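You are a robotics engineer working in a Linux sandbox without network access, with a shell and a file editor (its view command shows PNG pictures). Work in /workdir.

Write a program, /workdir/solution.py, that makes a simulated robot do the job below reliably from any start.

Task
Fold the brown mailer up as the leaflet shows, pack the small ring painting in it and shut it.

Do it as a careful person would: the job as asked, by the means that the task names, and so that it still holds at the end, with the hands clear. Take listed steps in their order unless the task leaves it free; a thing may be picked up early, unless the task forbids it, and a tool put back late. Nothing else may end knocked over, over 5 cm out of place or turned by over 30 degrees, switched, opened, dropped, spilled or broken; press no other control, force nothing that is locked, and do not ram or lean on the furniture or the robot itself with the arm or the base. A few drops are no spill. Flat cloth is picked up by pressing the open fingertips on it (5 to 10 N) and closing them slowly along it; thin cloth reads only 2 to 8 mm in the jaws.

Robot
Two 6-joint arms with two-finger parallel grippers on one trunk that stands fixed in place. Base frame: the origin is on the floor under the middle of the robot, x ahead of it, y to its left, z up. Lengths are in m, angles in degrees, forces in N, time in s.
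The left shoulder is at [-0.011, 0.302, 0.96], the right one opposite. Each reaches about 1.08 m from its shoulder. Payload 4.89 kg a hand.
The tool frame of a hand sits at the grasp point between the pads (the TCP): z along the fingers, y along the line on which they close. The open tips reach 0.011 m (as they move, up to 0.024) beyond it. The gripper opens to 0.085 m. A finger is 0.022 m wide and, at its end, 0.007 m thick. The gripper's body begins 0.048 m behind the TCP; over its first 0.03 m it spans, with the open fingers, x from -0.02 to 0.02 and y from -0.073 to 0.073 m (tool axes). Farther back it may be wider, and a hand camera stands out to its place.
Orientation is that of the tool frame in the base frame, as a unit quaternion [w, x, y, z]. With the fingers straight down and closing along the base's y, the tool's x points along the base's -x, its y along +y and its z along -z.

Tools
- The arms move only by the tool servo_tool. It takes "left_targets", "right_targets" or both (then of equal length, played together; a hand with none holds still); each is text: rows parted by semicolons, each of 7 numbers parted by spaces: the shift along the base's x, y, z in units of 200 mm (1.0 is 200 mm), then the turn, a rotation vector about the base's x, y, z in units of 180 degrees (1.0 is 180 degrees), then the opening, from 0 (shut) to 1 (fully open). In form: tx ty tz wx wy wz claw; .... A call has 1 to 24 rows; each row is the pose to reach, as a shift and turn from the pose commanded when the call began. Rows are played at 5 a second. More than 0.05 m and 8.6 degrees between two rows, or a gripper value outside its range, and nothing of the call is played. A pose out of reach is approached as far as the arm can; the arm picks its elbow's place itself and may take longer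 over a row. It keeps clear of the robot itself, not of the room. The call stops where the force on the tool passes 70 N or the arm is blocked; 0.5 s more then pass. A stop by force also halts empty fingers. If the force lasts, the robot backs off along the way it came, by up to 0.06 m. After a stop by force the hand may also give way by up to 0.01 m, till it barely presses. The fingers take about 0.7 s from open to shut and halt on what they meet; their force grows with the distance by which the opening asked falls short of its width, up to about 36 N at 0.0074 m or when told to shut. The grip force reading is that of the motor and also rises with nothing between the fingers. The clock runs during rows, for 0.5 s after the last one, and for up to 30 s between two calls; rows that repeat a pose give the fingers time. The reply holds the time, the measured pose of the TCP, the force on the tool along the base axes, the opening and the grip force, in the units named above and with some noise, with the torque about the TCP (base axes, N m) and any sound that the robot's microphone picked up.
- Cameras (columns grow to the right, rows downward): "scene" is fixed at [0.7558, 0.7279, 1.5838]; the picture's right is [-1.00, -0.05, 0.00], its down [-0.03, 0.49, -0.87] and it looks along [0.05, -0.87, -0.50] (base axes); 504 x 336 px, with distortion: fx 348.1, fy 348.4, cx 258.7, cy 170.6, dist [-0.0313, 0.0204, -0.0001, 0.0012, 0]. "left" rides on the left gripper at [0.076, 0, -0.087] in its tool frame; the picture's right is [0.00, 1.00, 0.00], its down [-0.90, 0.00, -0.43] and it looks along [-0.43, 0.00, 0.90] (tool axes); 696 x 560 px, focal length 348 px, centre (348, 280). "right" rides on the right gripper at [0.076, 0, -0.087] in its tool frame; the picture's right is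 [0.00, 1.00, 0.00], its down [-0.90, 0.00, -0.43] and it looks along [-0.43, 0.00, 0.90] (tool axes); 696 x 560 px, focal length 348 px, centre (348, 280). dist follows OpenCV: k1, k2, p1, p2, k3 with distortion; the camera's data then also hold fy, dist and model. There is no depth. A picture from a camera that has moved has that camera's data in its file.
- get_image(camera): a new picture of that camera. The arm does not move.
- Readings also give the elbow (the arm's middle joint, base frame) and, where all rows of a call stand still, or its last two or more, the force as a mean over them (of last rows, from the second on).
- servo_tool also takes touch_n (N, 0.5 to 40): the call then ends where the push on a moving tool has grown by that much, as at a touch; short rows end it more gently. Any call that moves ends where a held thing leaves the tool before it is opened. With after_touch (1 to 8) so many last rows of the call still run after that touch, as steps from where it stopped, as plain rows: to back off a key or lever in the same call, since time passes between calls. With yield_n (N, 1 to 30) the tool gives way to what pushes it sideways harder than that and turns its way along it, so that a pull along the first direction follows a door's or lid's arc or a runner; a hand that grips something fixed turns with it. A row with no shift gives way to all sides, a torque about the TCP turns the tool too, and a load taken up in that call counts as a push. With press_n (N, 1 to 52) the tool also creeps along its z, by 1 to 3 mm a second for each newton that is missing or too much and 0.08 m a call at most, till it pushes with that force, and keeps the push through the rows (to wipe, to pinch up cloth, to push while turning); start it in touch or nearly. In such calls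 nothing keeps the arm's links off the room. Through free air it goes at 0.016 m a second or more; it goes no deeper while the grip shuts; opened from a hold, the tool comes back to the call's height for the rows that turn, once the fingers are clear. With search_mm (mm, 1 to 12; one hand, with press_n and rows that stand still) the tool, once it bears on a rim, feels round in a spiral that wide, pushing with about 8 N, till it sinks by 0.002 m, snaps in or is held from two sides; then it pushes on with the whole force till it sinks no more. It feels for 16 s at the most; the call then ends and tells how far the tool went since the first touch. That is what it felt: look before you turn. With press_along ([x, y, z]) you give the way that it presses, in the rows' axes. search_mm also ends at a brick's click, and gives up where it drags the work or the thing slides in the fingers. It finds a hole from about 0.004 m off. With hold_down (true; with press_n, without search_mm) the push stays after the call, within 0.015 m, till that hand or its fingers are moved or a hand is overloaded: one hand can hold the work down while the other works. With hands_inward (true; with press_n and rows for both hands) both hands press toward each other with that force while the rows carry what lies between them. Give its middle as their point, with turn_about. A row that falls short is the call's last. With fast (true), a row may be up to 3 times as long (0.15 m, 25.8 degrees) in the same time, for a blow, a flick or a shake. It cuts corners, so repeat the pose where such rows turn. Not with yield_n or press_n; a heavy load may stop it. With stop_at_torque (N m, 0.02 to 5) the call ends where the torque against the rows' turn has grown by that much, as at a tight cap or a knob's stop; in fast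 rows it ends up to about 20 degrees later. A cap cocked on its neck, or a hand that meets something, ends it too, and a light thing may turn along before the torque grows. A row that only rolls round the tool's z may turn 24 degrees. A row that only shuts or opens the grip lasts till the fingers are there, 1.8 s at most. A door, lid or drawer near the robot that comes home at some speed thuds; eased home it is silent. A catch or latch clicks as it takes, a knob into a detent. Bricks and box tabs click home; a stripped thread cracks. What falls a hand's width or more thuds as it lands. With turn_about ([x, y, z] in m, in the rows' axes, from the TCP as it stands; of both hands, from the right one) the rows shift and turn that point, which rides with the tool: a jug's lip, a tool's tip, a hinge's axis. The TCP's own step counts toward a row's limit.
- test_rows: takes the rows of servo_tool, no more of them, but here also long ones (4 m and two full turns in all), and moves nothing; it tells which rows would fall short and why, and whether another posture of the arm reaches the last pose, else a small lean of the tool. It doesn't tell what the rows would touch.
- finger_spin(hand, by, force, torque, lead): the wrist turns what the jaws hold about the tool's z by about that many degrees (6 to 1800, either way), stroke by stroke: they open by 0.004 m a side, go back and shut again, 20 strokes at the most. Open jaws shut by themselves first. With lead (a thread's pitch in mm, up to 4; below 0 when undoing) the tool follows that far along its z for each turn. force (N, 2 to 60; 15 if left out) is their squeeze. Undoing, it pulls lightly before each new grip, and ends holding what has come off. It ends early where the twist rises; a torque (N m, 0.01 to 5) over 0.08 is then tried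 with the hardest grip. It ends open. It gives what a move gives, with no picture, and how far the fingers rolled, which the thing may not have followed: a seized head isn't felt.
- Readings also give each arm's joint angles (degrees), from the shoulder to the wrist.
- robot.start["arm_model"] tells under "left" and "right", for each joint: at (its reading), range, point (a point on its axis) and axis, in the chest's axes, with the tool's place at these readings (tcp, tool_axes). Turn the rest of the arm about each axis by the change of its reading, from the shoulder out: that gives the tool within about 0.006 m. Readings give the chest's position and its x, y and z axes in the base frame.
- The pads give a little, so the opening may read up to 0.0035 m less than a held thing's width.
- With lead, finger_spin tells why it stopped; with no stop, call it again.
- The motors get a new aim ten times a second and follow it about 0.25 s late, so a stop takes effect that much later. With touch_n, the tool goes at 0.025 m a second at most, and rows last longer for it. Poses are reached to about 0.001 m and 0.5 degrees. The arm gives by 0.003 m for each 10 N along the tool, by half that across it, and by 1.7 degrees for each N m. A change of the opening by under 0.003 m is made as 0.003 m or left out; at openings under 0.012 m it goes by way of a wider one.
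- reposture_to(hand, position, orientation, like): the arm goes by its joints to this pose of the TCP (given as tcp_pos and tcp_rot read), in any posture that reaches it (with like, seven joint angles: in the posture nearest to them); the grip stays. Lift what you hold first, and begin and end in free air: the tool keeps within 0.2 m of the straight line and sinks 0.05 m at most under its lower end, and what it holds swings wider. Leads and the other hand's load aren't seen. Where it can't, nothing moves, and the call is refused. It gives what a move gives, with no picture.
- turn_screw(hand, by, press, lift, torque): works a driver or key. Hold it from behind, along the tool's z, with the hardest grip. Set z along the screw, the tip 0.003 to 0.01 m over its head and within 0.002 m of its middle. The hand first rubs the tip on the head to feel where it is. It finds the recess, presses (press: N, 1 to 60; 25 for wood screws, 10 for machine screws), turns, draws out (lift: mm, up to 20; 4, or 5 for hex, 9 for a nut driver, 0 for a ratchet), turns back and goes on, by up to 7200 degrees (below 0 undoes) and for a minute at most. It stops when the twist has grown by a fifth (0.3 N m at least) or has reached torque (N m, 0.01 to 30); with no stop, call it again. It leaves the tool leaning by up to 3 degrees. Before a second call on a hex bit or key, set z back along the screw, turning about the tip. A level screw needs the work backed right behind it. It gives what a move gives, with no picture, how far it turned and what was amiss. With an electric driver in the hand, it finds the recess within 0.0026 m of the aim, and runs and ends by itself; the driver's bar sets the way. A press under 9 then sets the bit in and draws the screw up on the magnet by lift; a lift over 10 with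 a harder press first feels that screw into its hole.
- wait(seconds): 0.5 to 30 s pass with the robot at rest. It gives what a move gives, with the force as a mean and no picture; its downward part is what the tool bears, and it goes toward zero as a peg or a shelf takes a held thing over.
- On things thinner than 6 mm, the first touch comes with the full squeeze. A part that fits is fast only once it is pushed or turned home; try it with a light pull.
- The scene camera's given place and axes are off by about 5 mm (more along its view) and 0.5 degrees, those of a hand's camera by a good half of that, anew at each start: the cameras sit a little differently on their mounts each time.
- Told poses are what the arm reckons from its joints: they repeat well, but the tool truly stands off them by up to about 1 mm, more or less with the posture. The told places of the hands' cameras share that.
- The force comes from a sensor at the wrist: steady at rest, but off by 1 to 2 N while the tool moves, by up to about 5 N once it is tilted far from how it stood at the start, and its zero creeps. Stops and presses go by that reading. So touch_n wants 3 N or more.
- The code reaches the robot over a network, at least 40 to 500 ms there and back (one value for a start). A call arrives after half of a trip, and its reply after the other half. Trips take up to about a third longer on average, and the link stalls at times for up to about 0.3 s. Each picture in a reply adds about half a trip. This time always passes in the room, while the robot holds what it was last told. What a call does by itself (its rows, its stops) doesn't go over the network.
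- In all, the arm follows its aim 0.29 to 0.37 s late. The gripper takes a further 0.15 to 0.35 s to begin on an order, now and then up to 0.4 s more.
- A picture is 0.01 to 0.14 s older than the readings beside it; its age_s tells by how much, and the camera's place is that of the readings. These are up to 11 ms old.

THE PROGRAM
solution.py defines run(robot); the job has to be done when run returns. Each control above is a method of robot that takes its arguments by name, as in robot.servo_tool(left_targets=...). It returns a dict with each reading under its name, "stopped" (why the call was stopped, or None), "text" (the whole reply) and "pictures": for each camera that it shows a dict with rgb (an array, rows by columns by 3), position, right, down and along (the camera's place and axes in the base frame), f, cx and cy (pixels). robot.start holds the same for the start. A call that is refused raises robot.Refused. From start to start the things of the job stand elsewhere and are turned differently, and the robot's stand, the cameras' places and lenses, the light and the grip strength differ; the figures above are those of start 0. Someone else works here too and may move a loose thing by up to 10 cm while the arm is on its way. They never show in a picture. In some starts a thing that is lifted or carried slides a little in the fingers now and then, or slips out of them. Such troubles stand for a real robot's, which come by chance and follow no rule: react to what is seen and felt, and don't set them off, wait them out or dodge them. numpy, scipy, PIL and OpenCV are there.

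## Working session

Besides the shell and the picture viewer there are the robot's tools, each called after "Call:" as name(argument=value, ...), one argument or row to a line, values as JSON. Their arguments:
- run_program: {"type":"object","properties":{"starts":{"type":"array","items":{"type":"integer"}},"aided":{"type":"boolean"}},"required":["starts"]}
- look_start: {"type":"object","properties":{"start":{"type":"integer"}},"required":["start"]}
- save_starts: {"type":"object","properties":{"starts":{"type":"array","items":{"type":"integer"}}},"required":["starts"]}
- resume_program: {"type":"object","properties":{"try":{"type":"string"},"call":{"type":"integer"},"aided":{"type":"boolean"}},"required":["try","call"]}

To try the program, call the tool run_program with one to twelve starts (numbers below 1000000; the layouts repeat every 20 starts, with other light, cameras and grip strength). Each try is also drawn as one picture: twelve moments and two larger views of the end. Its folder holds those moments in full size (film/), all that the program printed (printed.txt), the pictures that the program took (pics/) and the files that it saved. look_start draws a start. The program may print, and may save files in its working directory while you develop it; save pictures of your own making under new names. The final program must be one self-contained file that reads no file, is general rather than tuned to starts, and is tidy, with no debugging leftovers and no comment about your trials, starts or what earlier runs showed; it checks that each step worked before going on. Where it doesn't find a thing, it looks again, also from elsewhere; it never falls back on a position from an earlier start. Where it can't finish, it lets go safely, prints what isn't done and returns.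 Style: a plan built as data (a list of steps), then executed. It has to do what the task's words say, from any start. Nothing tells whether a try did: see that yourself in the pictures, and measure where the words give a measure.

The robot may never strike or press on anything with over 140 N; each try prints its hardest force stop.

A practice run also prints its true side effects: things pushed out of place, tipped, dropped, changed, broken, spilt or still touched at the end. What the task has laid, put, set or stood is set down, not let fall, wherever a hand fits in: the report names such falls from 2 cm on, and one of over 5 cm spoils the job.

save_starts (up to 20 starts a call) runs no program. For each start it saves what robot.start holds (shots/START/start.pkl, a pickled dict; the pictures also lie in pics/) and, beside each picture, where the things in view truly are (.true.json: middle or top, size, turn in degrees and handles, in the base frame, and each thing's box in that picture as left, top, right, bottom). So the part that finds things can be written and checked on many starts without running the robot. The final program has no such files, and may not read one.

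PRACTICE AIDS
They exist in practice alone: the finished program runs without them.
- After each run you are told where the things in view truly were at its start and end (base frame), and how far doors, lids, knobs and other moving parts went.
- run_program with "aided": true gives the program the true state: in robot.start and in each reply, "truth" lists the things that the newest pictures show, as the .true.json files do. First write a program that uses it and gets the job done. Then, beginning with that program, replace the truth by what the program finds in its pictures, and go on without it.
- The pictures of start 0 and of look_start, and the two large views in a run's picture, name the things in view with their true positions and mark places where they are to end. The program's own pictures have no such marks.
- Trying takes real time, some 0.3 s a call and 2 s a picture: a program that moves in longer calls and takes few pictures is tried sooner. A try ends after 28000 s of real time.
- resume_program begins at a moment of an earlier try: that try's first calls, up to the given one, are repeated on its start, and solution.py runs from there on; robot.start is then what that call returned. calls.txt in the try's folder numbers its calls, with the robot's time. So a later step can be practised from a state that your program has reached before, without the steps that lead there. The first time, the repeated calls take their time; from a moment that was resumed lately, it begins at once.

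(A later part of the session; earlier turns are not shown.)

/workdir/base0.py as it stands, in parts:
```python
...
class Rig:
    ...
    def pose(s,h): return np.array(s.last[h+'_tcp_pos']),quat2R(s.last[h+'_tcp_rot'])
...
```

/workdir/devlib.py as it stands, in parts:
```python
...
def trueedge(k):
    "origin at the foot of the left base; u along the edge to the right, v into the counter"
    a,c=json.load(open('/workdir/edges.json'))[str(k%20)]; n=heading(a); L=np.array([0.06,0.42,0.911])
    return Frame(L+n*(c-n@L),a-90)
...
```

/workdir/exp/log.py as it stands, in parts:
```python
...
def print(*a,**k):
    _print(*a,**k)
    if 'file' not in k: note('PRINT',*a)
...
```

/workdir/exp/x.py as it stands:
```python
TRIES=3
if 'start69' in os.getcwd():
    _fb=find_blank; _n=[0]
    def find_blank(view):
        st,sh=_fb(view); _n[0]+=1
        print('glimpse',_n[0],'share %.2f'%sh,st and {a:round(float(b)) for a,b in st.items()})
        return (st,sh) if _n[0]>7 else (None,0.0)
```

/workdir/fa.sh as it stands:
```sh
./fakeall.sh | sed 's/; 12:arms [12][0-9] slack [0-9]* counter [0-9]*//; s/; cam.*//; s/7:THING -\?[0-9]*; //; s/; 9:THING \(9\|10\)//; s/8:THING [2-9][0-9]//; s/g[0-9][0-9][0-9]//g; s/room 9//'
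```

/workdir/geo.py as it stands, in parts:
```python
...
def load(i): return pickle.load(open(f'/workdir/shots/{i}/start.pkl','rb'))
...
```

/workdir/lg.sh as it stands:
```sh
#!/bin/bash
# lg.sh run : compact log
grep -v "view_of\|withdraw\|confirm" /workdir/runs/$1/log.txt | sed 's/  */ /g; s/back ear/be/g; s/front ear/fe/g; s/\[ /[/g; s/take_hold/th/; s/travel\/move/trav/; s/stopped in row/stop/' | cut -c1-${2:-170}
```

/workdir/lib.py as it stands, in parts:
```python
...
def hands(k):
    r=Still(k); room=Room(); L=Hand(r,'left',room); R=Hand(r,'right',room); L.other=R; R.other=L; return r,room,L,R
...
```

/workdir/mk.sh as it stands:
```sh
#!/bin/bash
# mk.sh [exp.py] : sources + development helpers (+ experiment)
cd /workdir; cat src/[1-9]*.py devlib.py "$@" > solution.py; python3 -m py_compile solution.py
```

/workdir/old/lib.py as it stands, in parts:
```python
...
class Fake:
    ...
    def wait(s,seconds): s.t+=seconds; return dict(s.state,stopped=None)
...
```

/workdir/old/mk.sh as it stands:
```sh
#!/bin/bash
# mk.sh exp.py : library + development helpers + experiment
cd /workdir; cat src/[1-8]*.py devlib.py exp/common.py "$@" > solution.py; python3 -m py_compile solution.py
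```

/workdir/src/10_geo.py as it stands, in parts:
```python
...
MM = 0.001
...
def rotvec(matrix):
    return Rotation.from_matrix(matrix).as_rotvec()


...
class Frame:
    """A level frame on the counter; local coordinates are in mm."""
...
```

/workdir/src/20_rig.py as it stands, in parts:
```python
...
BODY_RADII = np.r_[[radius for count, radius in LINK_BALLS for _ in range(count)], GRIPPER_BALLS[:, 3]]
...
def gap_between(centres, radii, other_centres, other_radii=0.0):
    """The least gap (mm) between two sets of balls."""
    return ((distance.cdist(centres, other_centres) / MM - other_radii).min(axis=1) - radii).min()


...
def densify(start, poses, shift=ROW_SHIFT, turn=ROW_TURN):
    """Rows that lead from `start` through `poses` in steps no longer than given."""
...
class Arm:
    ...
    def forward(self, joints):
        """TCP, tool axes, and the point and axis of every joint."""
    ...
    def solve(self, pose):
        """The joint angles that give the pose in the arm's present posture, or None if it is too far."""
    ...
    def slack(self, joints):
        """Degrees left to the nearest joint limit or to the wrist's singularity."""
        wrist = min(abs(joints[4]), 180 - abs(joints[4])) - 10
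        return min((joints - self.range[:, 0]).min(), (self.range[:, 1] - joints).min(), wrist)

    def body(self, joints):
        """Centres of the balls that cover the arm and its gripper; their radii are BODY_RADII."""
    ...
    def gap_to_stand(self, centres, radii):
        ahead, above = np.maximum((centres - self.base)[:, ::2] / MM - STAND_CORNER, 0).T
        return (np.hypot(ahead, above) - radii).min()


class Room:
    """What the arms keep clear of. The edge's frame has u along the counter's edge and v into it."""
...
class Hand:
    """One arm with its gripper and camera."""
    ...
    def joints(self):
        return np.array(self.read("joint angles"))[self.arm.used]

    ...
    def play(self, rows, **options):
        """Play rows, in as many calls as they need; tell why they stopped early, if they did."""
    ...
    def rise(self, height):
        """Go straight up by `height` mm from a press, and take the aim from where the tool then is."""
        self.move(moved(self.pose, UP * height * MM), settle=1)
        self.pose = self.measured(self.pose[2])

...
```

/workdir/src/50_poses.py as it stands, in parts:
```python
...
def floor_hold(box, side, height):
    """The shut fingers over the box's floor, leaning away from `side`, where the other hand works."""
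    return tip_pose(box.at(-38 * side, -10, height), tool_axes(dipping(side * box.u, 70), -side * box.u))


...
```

```bash
cd /workdir; bash fa.sh | sed 's/ calls.*cpu//' | cut -c1-260; echo TRIES=3 > exp/x.py; ./mk.sh exp/log.py exp/x.py
```

```text
0 t=586 cpu 23 l(-51,70,-90)g93 r(-51,69,90)g67 r(-51,69,-90) r(8,99,0) Pr60/62  r(98,69,60) | 
1 t=584 cpu 29 l(45,70,-90) r(45,70,90)g63 r(45,70,-90) r(105,140,0) Pr30/50  r(105,70,60) | 
2 t=600 cpu 25 l(17,50,-70) l(26,70,-90) r(26,70,90) r(26,70,-90) r(86,139,-30) Pl50/56  r(86,69,60) | 
3 t=596 cpu 25 l(45,56,-76) l(40,70,-90) r(40,70,90) r(40,70,-90) r(100,139,-30) Pl50/50  r(100,70,60) | 2:OWN 2/66; 
4 t=615 cpu 33 l(58,13,13) l(36,37,-55) l(45,70,-90)g81 r(45,70,90) r(45,70,-90) r(145,140,-30) Pr40/50  r(145,69,60) | 2:OWN -1/50; 
5 t=601 cpu 29 l(57,49,-69) l(42,70,-90) r(42,70,90)g79 r(42,70,-90) r(102,140,0) Pr30/50  r(102,70,60) | 
6 t=607 cpu 33 l(-7,19,-29)g68 l(-2,69,-90)g26 r(-2,69,90) r(-2,69,-90) r(57,140,-30) Pr30/50  r(87,70,60) | 2:OWN -10/45; 
7 t=600 cpu 36 l(6,63,-83) l(10,70,-90) r(10,70,90)g87 r(10,70,-90) r(70,139,0) Pr40/50  r(100,69,60) | 2:OWN -2/45; 2:STAND 14; 
8 t=585 cpu 26 l(-62,70,-90)g87 r(-62,70,90)g75 r(-62,70,-90) r(-2,140,-30) Pl60/50  r(87,70,60) | 
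9 t=647 cpu 30 l(427,22,-35)g91 l(447,69,-90)g16 r(447,69,-138) r(467,69,-145)g82 r(467,49,-152)g74 r(447,69,90) r(447,69,-6)g90 r(447,69,-90) r(507,139,0) Pl40/68  r(627,49,30)g38 | 2:OWN -22/43; 3:arms 71 slack 2 counter 97; 3:OWN -33/34; 6:STAND 9; 7:OWN -1
10 t=595 cpu 26 l(28,70,-90)g96 r(28,70,90) r(28,70,-90) r(128,140,-30) Pr40/50  r(158,70,75) | 
11 t=602 cpu 28 l(33,70,-90)g92 r(33,69,90) r(33,69,-90) r(13,139,-30) Pl50/50  r(103,70,60) | 
12 t=599 cpu 29 l(55,49,-69)g75 l(51,70,-90)g73 r(51,70,90)g59 r(51,70,-90) r(111,139,0) Pr40/56  r(111,69,60) | 
13 t=606 cpu 17 l(-67,70,-90)g94 r(-67,70,90) r(-67,70,-90) r(-7,139,-30) Pl70/85 room 6 r(82,69,60) | ; 8:OWN 29/35
14 t=599 cpu 34 l(33,50,-69)g93 l(34,70,-90) r(34,69,90)g82 r(34,69,-90) r(94,139,0) Pr40/50  r(94,70,60) | 
15 t=587 cpu 24 l(48,70,-90) r(48,70,90)g92 r(48,70,-90) r(108,140,-30) Pr30/56  r(108,69,60) | 
16 t=616 cpu 32 l(43,49,-69) l(44,69,-90) r(44,70,90) r(44,70,-90) r(64,140,-30) Pl50/56  r(94,69,60) | 2:OWN 9/73; 
17 t=581 cpu 29 l(-52,69,-90) r(-52,69,90) r(-52,69,-90) r(47,140,-30) Pr40/50  r(77,70,60) | 
18 t=591 cpu 27 l(35,69,-90) r(35,69,90)g62 r(35,69,-90) r(95,139,-30) Pr30/50  r(95,69,60) | 
19 t=602 cpu 36 l(50,16,-22)g74 l(33,69,-90) r(33,70,90)g81 r(33,70,-90) r(93,140,0) Pr40/50  r(93,70,60) | 2:OWN 6/54; 
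```

Call:
run_program(
  starts=[49,69],
  aided=true,
)

```text
start 49: the program ran to its end; ended at 121 s after 50 calls; force stops 0; side effects: none; picture: runs/112_start49/film.png
truly, at the start (base frame, m): brown mailer middle [0.745, -0.001, 0.913], turned -56.0 degrees; small ring painting middle [0.812, 0.344, 0.967], turned -177.0 degrees; brown mailer inside top [0.748, 0.001, 0.914], turned -56.0 degrees; brown mailer front wall middle [0.672, -0.05, 0.913], turned to -0.0 degrees (shut 90.0, open 0.0); brown mailer right front ear middle [0.738, -0.147, 0.913], turned to -0.0 degrees (shut 90.0, open 0.0); brown mailer left front ear middle [0.608, 0.048, 0.913], turned to -0.0 degrees (shut 90.0, open 0.0); brown mailer left inner wall middle [0.646, 0.148, 0.913], turned to 0.0 degrees (shut 90.0, open 0.0); brown mailer left wall top middle [0.662, 0.123, 0.913], turned to -0.0 degrees (shut 90.0, open 0.0); brown mailer right outer wall middle [0.812, -0.101, 0.913], turned to -0.0 degrees (shut 90.0, open 0.0); picture holder middle [0.812, 0.344, 0.928], turned -177.0 degrees; brown mailer right wall top middle [0.828, -0.126, 0.913], turned to -0.0 degrees (shut 90.0, open 0.0); brown mailer left outer wall middle [0.678, 0.098, 0.913], turned to -0.0 degrees (shut 90.0, open 0.0); brown mailer right inner wall middle [0.845, -0.15, 0.913], turned to 0.0 degrees (shut 90.0, open 0.0); brown mailer left back ear middle [0.752, 0.144, 0.913], turned to -0.0 degrees (shut 90.0, open 0.0); brown mailer back wall middle [0.818, 0.048, 0.913], turned to -0.1 degrees (shut 90.0, open 0.0); brown mailer left lid wing middle [0.835, 0.181, 0.913], turned to 0.0 degrees (shut 90.0, open 0.0)
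truly, at the end (base frame, m): brown mailer middle [0.601, -0.005, 0.913], turned -98.0 degrees; small ring painting middle [0.812, 0.344, 0.967], turned -177.0 degrees; brown mailer inside top [0.605, -0.005, 0.914], turned -98.0 degrees; brown mailer right front ear middle [0.5, -0.11, 0.913], turned to 0.9 degrees (shut 90.0, open 0.0); brown mailer right inner wall middle [0.578, -0.182, 0.914], turned to 1.3 degrees (shut 90.0, open 0.0); brown mailer right wall top middle [0.582, -0.153, 0.913], turned to 0.1 degrees (shut 90.0, open 0.0); brown mailer right outer wall middle [0.585, -0.124, 0.913], turned to 0.5 degrees (shut 90.0, open 0.0); brown mailer front wall middle [0.514, 0.007, 0.913], turned to 0.9 degrees (shut 90.0, open 0.0); brown mailer right back ear middle [0.672, -0.132, 0.913], turned to 1.1 degrees (shut 90.0, open 0.0); brown mailer back wall middle [0.689, -0.016, 0.913], turned to -0.0 degrees (shut 90.0, open 0.0); brown mailer right lid wing middle [0.763, -0.128, 0.913], turned to 0.6 degrees (shut 90.0, open 0.0); brown mailer left front ear middle [0.53, 0.123, 0.913], turned to 0.0 degrees (shut 90.0, open 0.0); brown mailer left outer wall middle [0.617, 0.114, 0.913], turned to 0.1 degrees (shut 90.0, open 0.0); brown mailer left back ear middle [0.702, 0.1, 0.913], turned to 0.4 degrees (shut 90.0, open 0.0); brown mailer left wall top middle [0.621, 0.144, 0.913], turned to 0.0 degrees (shut 90.0, open 0.0); brown mailer lid middle [0.774, -0.028, 0.913], turned to 0.4 degrees (shut 90.0, open 0.0)
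truly, parts that move: brown mailer front wall turns from 90 (shut) to 0 (open) degrees: -0 at the start, -0 to 9.1 on the way, 0.9 at the end; brown mailer right front ear turns from 90 (shut) to 0 (open) degrees: -0 at the start, -0 to 1 on the way, 0.9 at the end; brown mailer left front ear turns from 90 (shut) to 0 (open) degrees: -0 at the start, -0 to -0 on the way, 0 at the end; brown mailer left inner wall turns from 90 (shut) to 0 (open) degrees: 0 at the start, 0 to 0 on the way, -0 at the end; brown mailer left wall top turns from 90 (shut) to 0 (open) degrees: -0 at the start, -0 to -0 on the way, 0 at the end; brown mailer right outer wall turns from 90 (shut) to 0 (open) degrees: -0 at the start, -1.2 to 1 on the way, 0.5 at the end; brown mailer right wall top turns from 90 (shut) to 0 (open) degrees: -0 at the start, -0 to 0.5 on the way, 0.1 at the end; brown mailer left outer wall turns from 90 (shut) to 0 (open) degrees: -0 at the start, -0.1 to 0.1 on the way, 0.1 at the end
fold the front wall up: the left hand's fingers did not find what they were to hold
fold the front wall up: the left hand's fingers did not find what they were to hold
fold the front wall up: the left hand's fingers did not find what they were to hold
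Not done: fold the front wall up; fold the back wall up; fold the first two ears in; fold the other two ears in; roll the first side wall over and lock it; roll the other side wall over and lock it; stand the painting in the box; lay the painting flat; fold one wing of the lid in; fold the other wing in; fold the flap; shut the lid

start 69: the program ran to its end; ended at 339 s after 162 calls; force stops 0; side effects: art box is still touched; picture: runs/112_start69/film.png
truly, at the start (base frame, m): brown mailer middle [0.745, -0.001, 0.913], turned -56.0 degrees; small ring painting middle [0.812, 0.344, 0.967], turned -177.0 degrees; brown mailer inside top [0.748, 0.001, 0.914], turned -56.0 degrees; brown mailer left front ear middle [0.608, 0.048, 0.913], turned to -0.0 degrees (shut 90.0, open 0.0); brown mailer front wall middle [0.672, -0.05, 0.913], turned to -0.0 degrees (shut 90.0, open 0.0); brown mailer left inner wall middle [0.646, 0.148, 0.913], turned to 0.0 degrees (shut 90.0, open 0.0); brown mailer right front ear middle [0.738, -0.147, 0.913], turned to -0.0 degrees (shut 90.0, open 0.0); brown mailer left wall top middle [0.662, 0.123, 0.913], turned to -0.0 degrees (shut 90.0, open 0.0); brown mailer left outer wall middle [0.678, 0.098, 0.913], turned to -0.0 degrees (shut 90.0, open 0.0); brown mailer left back ear middle [0.752, 0.144, 0.913], turned to -0.0 degrees (shut 90.0, open 0.0); brown mailer right outer wall middle [0.812, -0.101, 0.913], turned to -0.0 degrees (shut 90.0, open 0.0); brown mailer right wall top middle [0.828, -0.126, 0.913], turned to -0.0 degrees (shut 90.0, open 0.0); picture holder middle [0.812, 0.344, 0.928], turned -177.0 degrees; brown mailer back wall middle [0.818, 0.048, 0.913], turned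 to -0.1 degrees (shut 90.0, open 0.0)
truly, at the end (base frame, m): brown mailer middle [0.645, -0.022, 0.912], turned 180.0 degrees; small ring painting middle [0.812, 0.344, 0.967], turned -177.0 degrees; brown mailer inside top [0.645, -0.026, 0.914], turned 180.0 degrees; brown mailer front wall middle [0.645, 0.044, 0.938], turned to 79.2 degrees (shut 90.0, open 0.0); brown mailer left outer wall middle [0.765, -0.023, 0.913], turned to 0.2 degrees (shut 90.0, open 0.0); brown mailer left front ear middle [0.762, 0.044, 0.937], turned to -1.0 degrees (shut 90.0, open 0.0); brown mailer back wall middle [0.644, -0.09, 0.938], turned to 76.8 degrees (shut 90.0, open 0.0); brown mailer right back ear middle [0.527, -0.089, 0.937], turned to -0.1 degrees (shut 90.0, open 0.0); brown mailer right inner wall middle [0.466, -0.021, 0.909], turned to -1.2 degrees (shut 90.0, open 0.0); brown mailer left back ear middle [0.761, -0.091, 0.937], turned to -1.0 degrees (shut 90.0, open 0.0); brown mailer left wall top middle [0.795, -0.023, 0.913], turned to 0.5 degrees (shut 90.0, open 0.0); brown mailer right wall top middle [0.495, -0.021, 0.911], turned to -1.5 degrees (shut 90.0, open 0.0); brown mailer right outer wall middle [0.525, -0.021, 0.912], turned to -1.6 degrees (shut 90.0, open 0.0); brown mailer left inner wall middle [0.824, -0.023, 0.913], turned to 0.4 degrees (shut 90.0, open 0.0); brown mailer lid middle [0.644, -0.109, 1.023], turned to 0.1 degrees (shut 90.0, open 0.0); brown mailer right lid wing middle [0.543, -0.109, 1.024], turned to 0.6 degrees (shut 90.0, open 0.0)
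truly, parts that move: brown mailer left front ear turns from 90 (shut) to 0 (open) degrees: -0 at the start, -6.7 to 1.4 on the way, -1 at the end; brown mailer front wall turns from 90 (shut) to 0 (open) degrees: -0 at the start, -0.3 to 139.4 on the way, 79.2 at the end; brown mailer left inner wall turns from 90 (shut) to 0 (open) degrees: 0 at the start, 0 to 0.4 on the way, 0.4 at the end; brown mailer right front ear turns from 90 (shut) to 0 (open) degrees: -0 at the start, -4.5 to 13.7 on the way, -0.8 at the end; brown mailer left wall top turns from 90 (shut) to 0 (open) degrees: -0 at the start, -0 to 0.5 on the way, 0.5 at the end; brown mailer left outer wall turns from 90 (shut) to 0 (open) degrees: -0 at the start, -1.7 to 0.7 on the way, 0.2 at the end; brown mailer left back ear turns from 90 (shut) to 0 (open) degrees: -0 at the start, -7.2 to 0.9 on the way, -1 at the end; brown mailer right outer wall turns from 90 (shut) to 0 (open) degrees: -0 at the start, -5.4 to 1 on the way, -1.6 at the end
fold the first two ears in: the left hand was stopped (out of reach)
fold the first two ears in: the left hand was stopped (out of reach)
fold the first two ears in: the left hand was stopped (out of reach)
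Not done: fold the first two ears in; fold the other two ears in; roll the first side wall over and lock it; roll the other side wall over and lock it; stand the painting in the box; lay the painting flat; fold one wing of the lid in; fold the other wing in; fold the flap; shut the lid
```

```bash
cd /workdir; ./lg.sh 112_start49 | sed -n '/STEP 2/,$p' | grep -v " pic "; ./lg.sh 112_start69 230 | sed -n '/STEP 2/,$p' | grep -v " pic " | head -64
```

```text
STEP 2 fold the front wall up calls 21
 22 t58 l close_in/travel/send [-65.2 -165.8 22.4] w38.1 [-2.5 -1.1 -0.4] 
 AGREE 99%
 24 t62 l approach/touch/send [-45.3 -89.7 5.6] w38.1 [-2.6 -1.9 -0.9] 
 25 t65 l shut_on/grip/send [-45.2 -88.2 6.8] w4.0 [-2.6 -1. 1.8] 
 26 t67 l stroke/move/send [-103.3 -44.1 7.3] w4.0 [-1.8 -2. 1. ] 
 27 t69 l let_go/grip/send [-45.1 -89.5 5.8] w38.1 [-0.8 -3.7 -0.8] 
 28 t70 l let_go/move/send [-65.4 -165.4 22.8] w38.1 [-1.2 -3.9 -1.7] 
 SEE 92% err [0.3 -0.4 0.3] y-0.1 moved [-0. 3.] y1 
 31 t77 l close_in/travel/send [202.7 -105.3 22.7] w38.1 [-1.2 -3.3 -0.3] 
 AGREE 98%
 33 t82 l approach/touch/send [182.1 -29.5 5.9] w38.1 [-0.8 -3.8 -0.6] 
 34 t84 l shut_on/grip/send [181.9 -28.1 7.8] w5.6 [-1.2 -3.2 2.2] 
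PRINT fold the front wall up: the left hand's fingers did not find what they were to hold
 SEE 91% err [0.3 -0.3 0.3] y-0.0 moved [-0. 1.] y0 front 4/1
 39 t94 l close_in/travel/send [203. -105.8 20.2] w38.1 [-1.6 -3.9 -0.8] 
 40 t98 l approach/touch/send [182.5 -29.9 4.1] w38.1 [-1.2 -3.5 -1.2] 
 41 t100 l shut_on/grip/send [181.7 -28.6 6.7] w6.5 [-0.6 -2.7 2.1] 
PRINT fold the front wall up: the left hand's fingers did not find what they were to hold
 SEE 92% err [0.2 -0.3 0.3] y-0.0 moved [-1. 1.] y-0 front 4/1
 46 t110 l close_in/travel/send [203.7 -104.7 19.2] w38.1 [-1.2 -3.3 -0.5] 
 47 t114 l approach/touch/send [182.9 -29.2 2.9] w38.1 [-1.5 -3.2 -1.2] 
 48 t116 l shut_on/grip/send [182.3 -27.9 5.6] w6.8 [-0.9 -2.5 2.2] 
PRINT fold the front wall up: the left hand's fingers did not find what they were to hold
PRINT Not done: fold the front wall up; fold the back wall up; fold the first two ears in; fold the other two ears in; roll the first side wall over and lock it; roll the
STEP 2 fold the front wall up calls 21
 22 t55 l close_in/travel/send [-65.9 -165.8 22.9] w38.0 [-1.6 3.9 1.6] 
 AGREE 99%
 24 t59 l approach/touch/send [-45.5 -89.7 6.1] w38.0 [-0.8 2.7 1.5] 
 25 t61 l shut_on/grip/send [-45.2 -88.3 7.5] w4.0 [-1. 3.4 3.2] 
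 26 t63 l stroke/move/send [-92.6 -57. 7.6] w4.0 [0.2 2.9 3.4] 
 27 t65 l let_go/grip/send [-45.6 -89.3 5.7] w38.0 [-2.3 2.3 1.4] 
 28 t66 l let_go/move/send [-65.7 -165.1 22.8] w38.0 [-2.3 1.8 0.7] 
 SEE 86% err [-0.3 0.1 -0.2] y-0.1 moved [-0. 3.] y1 
 31 t72 l close_in/travel/send [136.7 -162.7 23.1] w38.0 [-3.3 2.4 1.8] 
 AGREE 95%
 33 t76 l approach/touch/send [116.7 -86.8 5.8] w38.0 [-2.3 1.8 1.8] 
 34 t78 l shut_on/grip/send [116.2 -85.6 6.9] w3.2 [-2.9 2. 3.2] 
 35 t80 l stroke/move/send [17.1 -128.3 6.8] w3.2 [-2.6 2.1 2.4] 
 36 t82 l let_go/grip/send [117. -86.9 5.8] w38.0 [-2.3 -0.9 0.2] 
 37 t84 l let_go/move/send [136.9 -161.9 22.3] w38.0 [-3. -1.2 -0.1] 
 SEE 89% err [-0.6 -0.7 -0.3] y-0.2 moved [-1. 1.] y0 
 40 t89 l close_in/travel/send [238.7 -29. 22.7] w38.0 [-3.7 -1.4 1.3] 
 AGREE 98%
 42 t93 l approach/touch/send [183.3 26.2 6. ] w38.0 [-2.6 -0.9 1.3] 
 43 t95 l shut_on/grip/send [182.3 27.2 6.1] w3.2 [-3.1 -0.9 2. ] 
 44 t97 l stroke/move/send [147.4 -59. 6.1] w3.2 [-2.2 -0.8 1.1] 
 45 t99 l let_go/grip/send [183.3 27.1 6.3] w38.0 [-0.3 -2.3 0. ] 
 46 t101 l let_go/move/send [239.2 -28.5 22.3] w38.0 [-1.5 -2. -0.4] 
 SEE 88% err [0.1 -0.3 -0.4] y0.2 moved [-1. 4.] y-0 
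 49 t104 l close_in/travel/send [175.6 -120.7 23.2] w38.0 [-1.1 -2.1 -0.4] 
 AGREE 99%
 51 t108 l approach/touch/send [116.7 -84.8 8.9] w34.8 [-0.4 -2.7 0.6] 
 52 t110 l shut_on/grip/send [115.9 -84.6 8.7] w2.8 [-0.1 -3. 0.4] 
 53 t115 l fold_wall/move/send [116.5 -50.6 23.9] w3.2 [-2.3 -2.9 2.5] 
 54 t117 l fold_wall/move/send [117.6 -41.4 17.3] w5.6 [0.5 -3.6 8.5] 
 55 t122 l dwell/move/send [117.6 -41.3 17.2] w5.6 [0.9 -4.2 8. ] 
 56 t124 l fold_wall/move/send [116.5 -61.5 25.9] w2.8 [-1.5 -1.2 1.5] 
 57 t126 l fold_wall/grip/send [116.5 -61.5 26.1] w24.8 [-1.6 -1.5 1.2] 
 58 t128 l fold_wall/move/send [218.4 -61.6 56.2] w24.8 [-2. -2.3 0.6] 
 SEE 87% err [-0.4 -0.1 -0.4] y-0.1 moved [-5. -2.] y1 front 80/81
STEP 3 fold the back wall up calls 60
 61 t133 l close_in/travel/send [175. 120.5 23. ] w36.0 [-2.4 -3. 2.3] 
 AGREE 98%
 63 t137 l approach/touch/send [116.2 85.4 8.8] w36.0 [-2.2 -1.7 2.4] 
 64 t139 l shut_on/grip/send [115.1 84.8 8.6] w2.8 [-2. -1.8 2.5] 
 65 t144 l fold_wall/move/send [116.5 51.6 24.2] w3.2 [-1.6 -1. 1.4] 
 66 t146 l fold_wall/move/send [117.6 41.5 17.1] w6.0 [2.1 -0.7 6.9] 
 67 t151 l dwell/move/send [117.5 41.4 16.8] w5.6 [2. -0.9 6.3] 
 68 t153 l fold_wall/move/send [116.2 61.9 25.9] w2.8 [-2.1 -2. 1.1] 
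 69 t155 l fold_wall/grip/send [116.3 62. 25.9] w24.8 [-1.9 -1.8 1. ] 
 70 t157 l fold_wall/move/send [218.5 61.3 55.6] w24.8 [-1.8 -1.6 0.8] 
 SEE 76% err [-0.9 -0.5 -0.4] y0.2 moved [-4. 0.] y-0 back 79/78 front 79/80
STEP 4 fold the first two ears in calls 72
 73 t165 r close_in/travel/send [4.9 -65.1 97.2] w31.2 [-1.6 -0.7 -0.3] 
 74 t166 r close_in/travel/send [-0.6 -75. 79. ] w31.2 [-0.7 0.3 0. ] 
 AGREE 74%
 76 t170 r approach/touch/send [-0.4 -65.5 24.7] w31.2 [-1.3 -0.1 -0.4] 
 77 t172 r shut_on/grip/send [-0.5 -65.4 24. ] w2.8 [-0.9 0.2 -0.1] 
 78 t172 r stroke/move/send [8.8 -67.2 24.3] w2.8 [-1.1 0. -0.5] 
 79 t175 r let_go/grip/send [-0.3 -65.8 24.7] w30.8 [-1.4 -0.5 -0.4] 
 80 t176 r let_go/move/send [-0.1 -76.2 79. ] w30.8 [-1.2 -0.2 -1.6] 
 SEE 70% err [-0.7 -0.6 -0.4] y-0.2 moved [0. -1.] y-0 front 79/79 back 77/77
 84 t188 r press_floor/travel/send [-18.6 -2.8 190.6] w0.0 [-0.6 -0.8 -0.3] 
 85 t191 r press_floor/travel/send [-38.6 -9.9 149.6] w0.0 [-0.6 -1. 0.2] 
 AGREE 86%
 87 t192 r press_floor/move/send [-38.4 -10. 74.3] w0.0 [-1.1 -0.4 -0.7] 
 88 t196 r approach/touch/send [-38.3 -9.9 13.8] w0.0 [-0.9 -0.6 0.5] 
 89 t197 r press_floor/touch/send [-38.2 -9.8 6.5] w0.0 [-0.9 -1.3 1.5] stop 1 (right hand): 
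```

```bash
cd /workdir; sed 's/  */ /g; s/\[ /[/g; s/hand out of reach, approached as far as the a//' runs/112_start69/log.txt | sed -n '/ 89 t197/,$p' | grep -v " pic " | cut -c1-220 | awk 'NR<=24 || NR>62'
```

```text
 89 t197 r press_floor/touch/send [-38.2 -9.8 6.5] w0.0 [-0.9 -1.3 1.5] stopped in row 1 (right hand): 
 90 t199 r press_floor/press/send [-38.3 -9.8 6. ] w0.0 [2.5 0.8 16.3] 
 91 t202 l fold_ears/travel/send [194.7 88. 17.9] w0.0 [-2.1 -1.4 0.2] left :row 11 (row 11: the arm would meet the other arm; short by 0.002 m and 4.0 degrees) 
 92 t203 l fold_ears/move/send [194.7 88. 17.9] w0.0 [-2.2 -1.4 0.2] left :row 1 (row 1: the arm would meet the other arm; short by 0.032 m and 6.0 degrees) 
 93 t204 l fold_ears/move/send [194.7 88. 17.9] w0.0 [-2. -1.6 0.5] left :row 1 (row 1: the arm would meet the other arm; short by 0.035 m and 3.0 degrees) 
PRINT fold the first two ears in: the left hand was stopped (out of reach)
 94 t206 l withdraw/grip/send [195.1 88. 18. ] w20.0 [-2. -1.5 0. ] 
 95 t207 l withdraw/send [195.1 88. 18. ] w20.0 [-2.2 -1.5 0. ] left :row 1 (row 1: the arm would meet the other arm; short by 0.04 m and 0.0 degrees) 
 96 t208 l withdraw/send [195.1 88. 18. ] w20.0 [-2. -1.4 0. ] left :row 1 (row 1: the arm would meet the other arm; short by 0.04 m and 0.0 degrees) 
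 97 t210 r withdraw/grip/send [-38.4 -10.7 4.3] w23.2 [3.1 -0.6 16.5] 
 98 t211 r withdraw/send [-38.4 -10.8 4.4] w22.8 [3.8 -0.8 13.3] right hand out of reach, approached as far as the :row 1 (row 1: the arm would meet the other arm; short by 0.039 m and 0.0 degrees) 
 99 t212 r withdraw/send [-38.4 -10.8 4.4] w22.8 [3.8 -0.9 13.6] right hand out of reach, approached as far as the :row 1 (row 1: the arm would meet the other arm; short by 0.041 m and 0.0 degrees) 
 100 t218 r view_of/travel/send [27.8 16.3 272.4] w85.2 [-0.3 -1.7 -0.2] 
 101 t220 r view_of/travel/send [55.9 26.7 350. ] w85.2 [0.1 -1.1 -1.2] 
 SEE 75% err [-0.5 -0.5 -0.4] y-0.1 moved [-0. 0.] y-0 fe+ 8/-1 be+ 3/-0 front 79/79 back 77/77
 103 t227 r press_floor/travel/send [-17.6 -1.6 185.3] w0.0 [-0.2 -0.5 -0.7] 
 104 t228 r press_floor/travel/send [-30.3 -7. 159.9] w0.0 [-0.5 -0.6 0.2] right hand out of reach, approached as far as the :row 4 (row 4: the arm would meet the other arm; short by 0.004 m and 3.0 degrees) 
 105 t229 r press_floor/travel/send [-30.1 -7. 160.2] w0.0 [-0.7 -0.7 0.1] right hand out of reach, approached as far as the :row 1 (row 1: the arm would meet the other arm; short by 0.007 m and 8.0 degrees) 
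 106 t230 l travel/go_home/send [194.7 87.9 17.8] w20.0 [-1.4 -0.9 0. ] left :row 1 (row 1: the arm would meet the other arm; short by 0.038 m and 7.0 degrees) 
 107 t231 l travel/go_home/send [194.7 87.9 17.8] w20.0 [-1.3 -1. 0.2] left :row 1 (row 1: the arm would meet the other arm; short by 0.039 m and 8.0 degrees) 
 108 t232 r press_floor/travel/send [-30.1 -7. 160.1] w0.0 [-0.5 -0.4 0. ] right hand out of reach, approached as far as the :row 1 (row 1: the arm would meet the other arm; short by 0.007 m and 8.0 degrees) 
 109 t233 r press_floor/travel/send [-30.2 -7. 160.1] w0.0 [-0.6 -0.5 0.1] right hand out of reach, approached as far as the :row 1 (row 1: the arm would meet the other arm; short by 0.007 m and 8.0 degrees) 
 110 t234 l travel/go_home/send [194.7 87.9 17.8] w20.0 [-1.1 -1. 0.4] left :row 1 (row 1: the arm would meet the other arm; short by 0.044 m and 5.0 degrees) 
 111 t236 l travel/go_home/send [194.7 87.9 17.8] w20.0 [-1.2 -0.7 0.1] left :row 1 (row 1: the arm would meet the other arm; short by 0.043 m and 6.0 degrees) 
 149 t315 r press_floor/move/send [-38. -9.7 74.9] w0.0 [-0.4 -0.9 -0.5] 
 150 t319 r approach/touch/send [-38.1 -10.2 14.6] w0.0 [-0.8 -1.4 0.1] 
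 151 t320 r press_floor/touch/send [-37.7 -9.8 6.6] w0.0 [-1.1 -0.3 0.6] right hand out of reach, approached as far as the :row 1 (row 1: the arm would meet the other arm; short by 0.005 m and 0.0 degrees) stopped in row
 152 t321 r press_floor/touch/send [-38.2 -10.6 14. ] w0.0 [-0.8 -1. -0.5] 
 153 t322 r press_floor/press/send [-38.2 -10.1 6.1] w0.0 [0.8 -0.5 10.1] right hand out of reach, approached as far as the :row 3 (row 3: the arm would meet the robot's body; short by 0.0 m and 0.0 degrees) 
 154 t324 l fold_ears/travel/send [195.6 88.9 16.9] w0.0 [-1.3 -0.9 0.7] left :row 1 (row 1: the arm would meet the other arm; short by 0.002 m and 3.0 degrees) 
 155 t325 l fold_ears/move/send [195.6 88.9 16.9] w0.0 [-1.4 -1.1 0.6] left :row 1 (row 1: the arm would meet the other arm; short by 0.032 m and 4.0 degrees) 
 156 t326 l fold_ears/move/send [195.6 88.9 16.9] w0.0 [-1.4 -0.8 0.8] left :row 1 (row 1: the arm would meet the other arm; short by 0.036 m and 2.0 degrees) 
PRINT fold the first two ears in: the left hand was stopped (out of reach)
 157 t328 l withdraw/grip/send [195.1 89.4 17.1] w20.0 [-1.8 -0.8 0.9] 
 158 t329 l <module>/withdraw/send [196.5 88.9 17.5] w20.0 [-2. -1.6 0.4] left :row 1 (row 1: the arm would meet the other arm; short by 0.039 m and 0.0 degrees) 
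 159 t330 l <module>/withdraw/send [196.4 88.9 17.5] w20.0 [-1.7 -1.3 0.8] left :row 1 (row 1: the arm would meet the other arm; short by 0.039 m and 0.0 degrees) 
 160 t337 r withdraw/grip/send [-38.4 -10.6 4.4] w23.2 [1. -2.2 15.2] 
 161 t338 r <module>/withdraw/send [-38.4 -10.6 4.4] w23.2 [0.6 -2.4 15. ] right hand out of reach, approached as far as the :row 1 (row 1: the arm would meet the other arm; short by 0.04 m and 0.0 degrees) 
 162 t339 r <module>/withdraw/send [-38.4 -10.6 4.4] w23.2 [0.7 -2.3 14.9] right hand out of reach, approached as far as the :row 1 (row 1: the arm would meet the other arm; short by 0.042 m and 0.0 degrees) 
PRINT Not done: fold the first two ears in; fold the other two ears in; roll the first side wall over and lock it; roll the other side wall over and lock it; stand the painting in the box; lay the painting flat; fold one
```

```bash
cd /workdir; cat > q.py <<'E'
from lib import *
r,room,L,R=hands(69); room.edge=trueedge(9)
fs=sorted(glob.glob('runs/112_start69/p0*.pkl'))
for f in fs[-6:]:
    e=pickle.load(open(f,'rb')); L.reply,R.reply=e['L'],e['R']; box=Frame(*e['state']['box'][1:])
    for jr in (R.joints,R.arm.solve(floor_hold(box,1,4))):
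        a,b=L.arm.body(L.joints),R.arm.body(jr); g=distance.cdist(a,b)/MM-BODY_RADII[:,None]-BODY_RADII
        idx=[np.unravel_index(i,g.shape) for i in np.argsort(g.ravel())[:4]]
        print(f[-8:],e['tag'],L.joints.round(),jr.round(),[(int(i),int(j),int(g[i,j])) for i,j in idx])
print(a[16:25].round(3)); print(b[:12].round(3))
E
./py q.py
```

```text
p017.pkl look [ 60.  27. 114. 182. 139.  41.] [20. 20. 52. 72. 90. 20.] [(19, 2, 156), (19, 4, 166), (20, 2, 168), (20, 4, 169)]
p017.pkl look [ 60.  27. 114. 182. 139.  41.] [  20.   51.   43.   75.   83. -162.] [(21, 6, 58), (21, 7, 60), (20, 6, 74), (22, 6, 75)]
p018.pkl confirm [ 60.  27. 114. 182. 139.  41.] [  32.   43.   49.   86.   99. -148.] [(20, 6, 96), (21, 6, 104), (21, 7, 105), (20, 7, 108)]
p018.pkl confirm [ 60.  27. 114. 182. 139.  41.] [  20.   52.   42.   75.   83. -161.] [(21, 6, 56), (21, 7, 58), (20, 6, 72), (22, 6, 73)]
p019.pkl look [ 60.  27. 114. 182. 139.  41.] [23. 25. 38. 64. 90. 23.] [(20, 5, 157), (19, 4, 161), (19, 5, 161), (19, 2, 162)]
p019.pkl look [ 60.  27. 114. 182. 139.  41.] [  20.   50.   45.   76.   83. -161.] [(21, 6, 62), (21, 7, 65), (20, 6, 77), (22, 6, 79)]
p020.pkl confirm [ 60.  27. 114. 182. 139.  41.] [  20.   57.   11.   49.   83. -161.] [(21, 7, 33), (21, 6, 36), (22, 7, 47), (22, 6, 53)]
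p020.pkl confirm [ 60.  27. 114. 182. 139.  41.] [  20.   50.   45.   76.   83. -161.] [(21, 6, 62), (21, 7, 65), (20, 6, 77), (22, 6, 79)]
p021.pkl look [ 57.  27. 110. 171. 129. -34.] [23. 25. 39. 64. 90. 23.] [(19, 5, 159), (19, 4, 164), (20, 5, 167), (19, 6, 172)]
p021.pkl look [ 57.  27. 110. 171. 129. -34.] [  20.   50.   45.   76.   83. -161.] [(20, 6, 70), (21, 7, 73), (21, 6, 74), (20, 7, 81)]
p022.pkl look [ 57.  27. 110. 170. 129. -36.] [23. 24. 41. 66. 90. 23.] [(19, 5, 160), (19, 4, 165), (20, 5, 169), (19, 6, 173)]
p022.pkl look [ 57.  27. 110. 170. 129. -36.] [  20.   50.   45.   76.   83. -160.] [(20, 6, 68), (21, 7, 72), (21, 6, 73), (20, 7, 79)]
[[ 0.286  0.064  1.09 ]
 [ 0.307  0.032  1.049]
 [ 0.254 -0.003  1.049]
 [ 0.201 -0.038  1.049]
 [ 0.262 -0.073  1.043]
 [ 0.323 -0.108  1.037]
 [ 0.334 -0.108  1.028]
 [ 0.344 -0.108  1.018]
 [ 0.355 -0.108  1.009]]
[[ 0.06  -0.42   0.885]
 [ 0.06  -0.42   0.96 ]
 [ 0.012 -0.291  0.96 ]
 [ 0.063 -0.272  1.005]
 [ 0.114 -0.253  1.051]
 [ 0.165 -0.234  1.096]
 [ 0.216 -0.215  1.141]
 [ 0.267 -0.196  1.187]
 [ 0.318 -0.177  1.232]
 [ 0.341 -0.238  1.232]
 [ 0.364 -0.3    1.232]
 [ 0.416 -0.28   1.227]]
```

View /workdir/runs/112_start69/film.png

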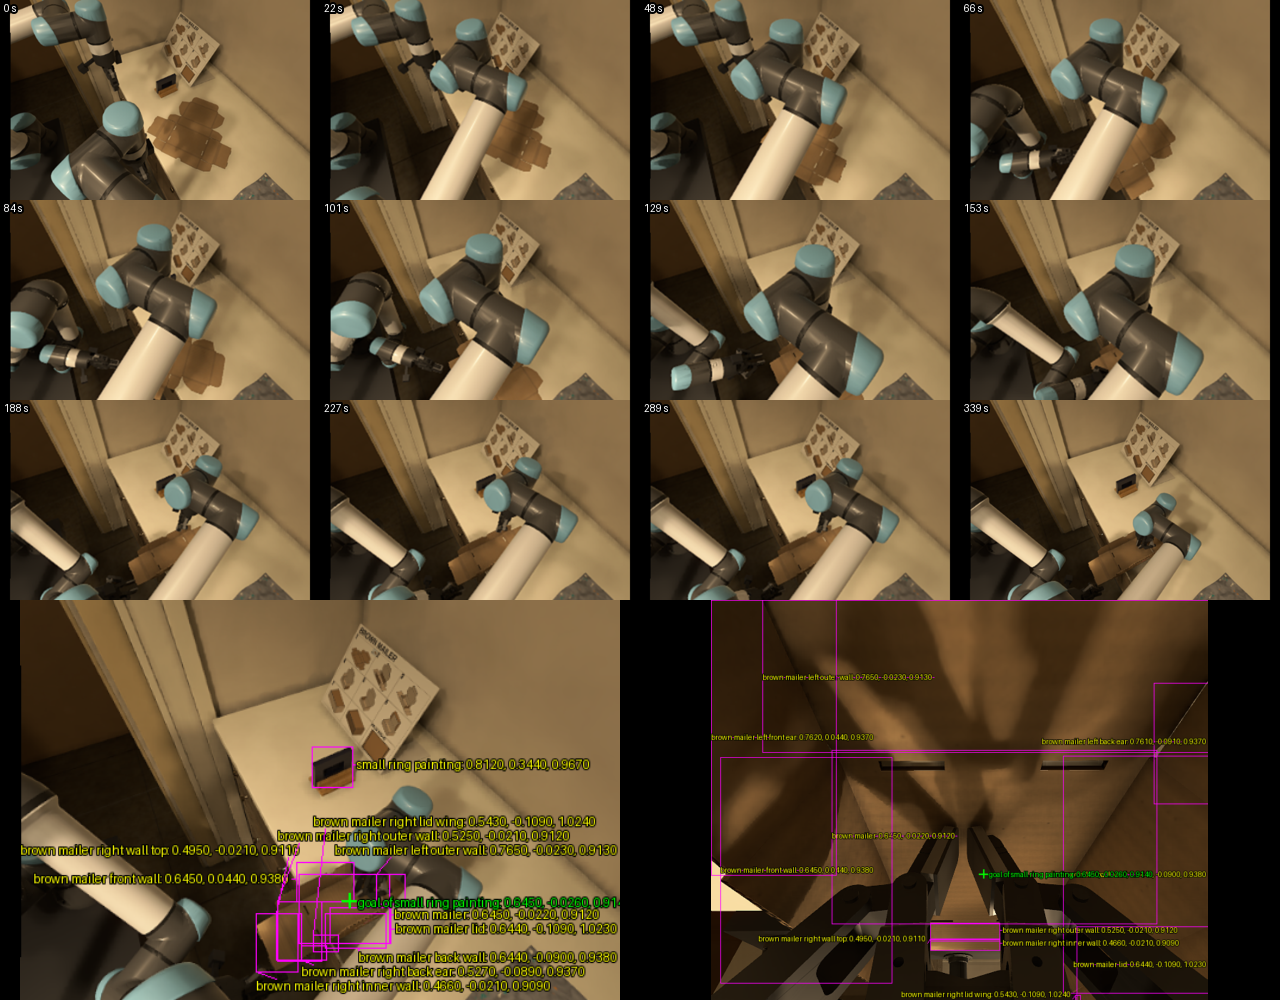

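```bash
cd /workdir; cat > exp/selfc.py <<'E'
def run(robot):
    S=pickle.load(open('/workdir/runs/106_start69/step00.pkl','rb'))
    class Rb:
        start={**robot.wait(seconds=0.5),**S['model']}; servo_tool=robot.servo_tool
    room=Room(); room.edge=trueedge(9); L=Hand(Rb,'left',room); R=Hand(Rb,'right',room); L.other=R; R.other=L; rng=np.random.default_rng(0); out=[]
    R.rise(260)
    def gap(h,j): return gap_between(h.arm.body(j),BODY_RADII,h.other.arm.body(h.other.joints),BODY_RADII)
    def other(h,j):
        b=h.arm.body(j); return min(gap_between(b[25:28],BODY_RADII[25:28],b[11:18],BODY_RADII[11:18])-20,h.arm.gap_to_stand(b[11:],BODY_RADII[11:]),2*h.arm.slack(j))
    def probe(h,n):
        def txt(rows): return ";".join(" ".join(f"{x:.5f}" for x in (*(p-h.pose[0])/0.2,*rotvec(a@h.pose[1].T)/np.pi,0)) for p,a,o in rows)
        j0=h.joints; k=0
        for _ in range(20000):
            j=j0+rng.uniform(-1,1,6)*[30,30,40,70,50,90]
            if not -25<gap(h,j)<15: continue
            ps=np.linspace(0,1,41)[1:]; js=[j0+p*(j-j0) for p in ps]
            if min(other(h,x) for x in js[::3])<15: continue
            g=np.array([gap(h,x) for x in js]); i=max(0,np.flatnonzero(g<135)[0]-1)
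            js=[j0+p*(j-j0) for p in np.r_[np.linspace(0,ps[i],6)[1:-1],np.linspace(ps[i],1,19)]]
            r=robot.test_rows(**{h.name+'_targets':txt([(*h.arm.forward(x)[:2],0) for x in js])})
            out.append((h.name,js,h.other.joints,r['text'])); k+=1
            if k==n: break
    def go(h,j):
        j0=h.joints; j=np.array(j,float); print(h.play(densify(h.pose,[(*h.arm.forward(j0+p*(j-j0))[:2],0) for p in np.linspace(0,1,9)[1:]])),h.joints,gap(h,h.joints))
    go(L,[35,15,100,130,110,0]); go(R,[20,40,45,85,83,-100]); probe(L,70); probe(R,30)
    go(R,[5,15,80,85,83,0]); probe(L,40); go(L,[55,27,114,175,130,40]); probe(L,30); probe(R,60)
    go(L,[20,15,80,90,90,40]); probe(L,40); probe(R,40)
    pickle.dump(out,open('selfc.pkl','wb'))
E
./mk.sh exp/selfc.py
```

```text
(no output)
```

Call:
resume_program(
  try="112_start69",
  call=90,
)

```text
start 69: the program crashed; ended at 203 s after 3 calls; force stops 0; side effects: none; picture: runs/113_start69/film.png
truly, at the start (base frame, m): brown mailer middle [0.745, -0.001, 0.913], turned -56.0 degrees; small ring painting middle [0.812, 0.344, 0.967], turned -177.0 degrees; brown mailer inside top [0.748, 0.001, 0.914], turned -56.0 degrees; brown mailer left front ear middle [0.608, 0.048, 0.913], turned to -0.0 degrees (shut 90.0, open 0.0); brown mailer front wall middle [0.672, -0.05, 0.913], turned to -0.0 degrees (shut 90.0, open 0.0); brown mailer left inner wall middle [0.646, 0.148, 0.913], turned to 0.0 degrees (shut 90.0, open 0.0); brown mailer right front ear middle [0.738, -0.147, 0.913], turned to -0.0 degrees (shut 90.0, open 0.0); brown mailer left wall top middle [0.662, 0.123, 0.913], turned to -0.0 degrees (shut 90.0, open 0.0); brown mailer left outer wall middle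 [0.678, 0.098, 0.913], turned to -0.0 degrees (shut 90.0, open 0.0); brown mailer left back ear middle [0.752, 0.144, 0.913], turned to -0.0 degrees (shut 90.0, open 0.0); brown mailer right outer wall middle [0.812, -0.101, 0.913], turned to -0.0 degrees (shut 90.0, open 0.0); brown mailer right wall top middle [0.828, -0.126, 0.913], turned to -0.0 degrees (shut 90.0, open 0.0); picture holder middle [0.812, 0.344, 0.928], turned -177.0 degrees; brown mailer back wall middle [0.818, 0.048, 0.913], turned to -0.1 degrees (shut 90.0, open 0.0)
truly, at the end (base frame, m): brown mailer middle [0.644, -0.021, 0.912], turned 180.0 degrees; small ring painting middle [0.812, 0.344, 0.967], turned -177.0 degrees; brown mailer inside top [0.644, -0.025, 0.914], turned 180.0 degrees; brown mailer right inner wall middle [0.465, -0.021, 0.908], turned to -1.2 degrees (shut 90.0, open 0.0); brown mailer right back ear middle [0.527, -0.088, 0.937], turned to -0.1 degrees (shut 90.0, open 0.0); brown mailer tuck flap middle [0.644, -0.125, 1.103], turned to 0.1 degrees (shut 90.0, open 0.0); brown mailer right wall top middle [0.494, -0.021, 0.911], turned to -1.6 degrees (shut 90.0, open 0.0); brown mailer lid middle [0.644, -0.107, 1.023], turned to 0.1 degrees (shut 90.0, open 0.0); brown mailer left lid wing middle [0.745, -0.108, 1.025], turned to 0.6 degrees (shut 90.0, open 0.0); brown mailer right lid wing middle [0.543, -0.107, 1.025], turned to 0.6 degrees (shut 90.0, open 0.0); brown mailer right outer wall middle [0.524, -0.021, 0.912], turned to -1.7 degrees (shut 90.0, open 0.0); brown mailer front wall middle [0.644, 0.045, 0.938], turned to 79.2 degrees (shut 90.0, open 0.0); brown mailer back wall middle [0.644, -0.089, 0.939], turned to 77.4 degrees (shut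 90.0, open 0.0); brown mailer left front ear middle [0.761, 0.045, 0.937], turned to -1.0 degrees (shut 90.0, open 0.0); brown mailer right front ear middle [0.527, 0.046, 0.937], turned to -0.8 degrees (shut 90.0, open 0.0); brown mailer left back ear middle [0.761, -0.089, 0.937], turned to -1.0 degrees (shut 90.0, open 0.0)
truly, parts that move: brown mailer left front ear turns from 90 (shut) to 0 (open) degrees: -0 at the start, -6.7 to 1.4 on the way, -1 at the end; brown mailer front wall turns from 90 (shut) to 0 (open) degrees: -0 at the start, -0.3 to 139.4 on the way, 79.2 at the end; brown mailer left inner wall turns from 90 (shut) to 0 (open) degrees: 0 at the start, 0 to 0.4 on the way, 0.4 at the end; brown mailer right front ear turns from 90 (shut) to 0 (open) degrees: -0 at the start, -4.5 to 13.7 on the way, -0.8 at the end; brown mailer left wall top turns from 90 (shut) to 0 (open) degrees: -0 at the start, -0 to 0.5 on the way, 0.5 at the end; brown mailer left outer wall turns from 90 (shut) to 0 (open) degrees: -0 at the start, -1.7 to 0.7 on the way, 0.2 at the end; brown mailer left back ear turns from 90 (shut) to 0 (open) degrees: -0 at the start, -7.2 to 0.9 on the way, -1 at the end; brown mailer right outer wall turns from 90 (shut) to 0 (open) degrees: -0 at the start, -5.4 to 1 on the way, -1.7 at the end
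Traceback (most recent call last):
  File "solution.py", line 2002, in run
    R.rise(260)
    ~~~~~~^^^^^
  File "solution.py", line 398, in rise
    self.move(moved(self.pose, UP * height * MM), settle=1)
    ~~~~~~~~~^^^^^^^^^^^^^^^^^^^^^^^^^^^^^^^^^^^^^^^^^^^^^^
  File "solution.py", line 370, in move
    raise Trouble(f"the {self.name} hand was stopped ({why})")
<run_path>.Trouble: the right hand was stopped (out of reach)
```

```bash
cd /workdir; sed -i 's/R.rise(260)/R.rise(120)/; s/go(R,\[20,40,45,85,83,-100\])/go(R,[20,36,42,75,83,-150])/' exp/selfc.py; ./mk.sh exp/selfc.py
```

```text
(no output)
```

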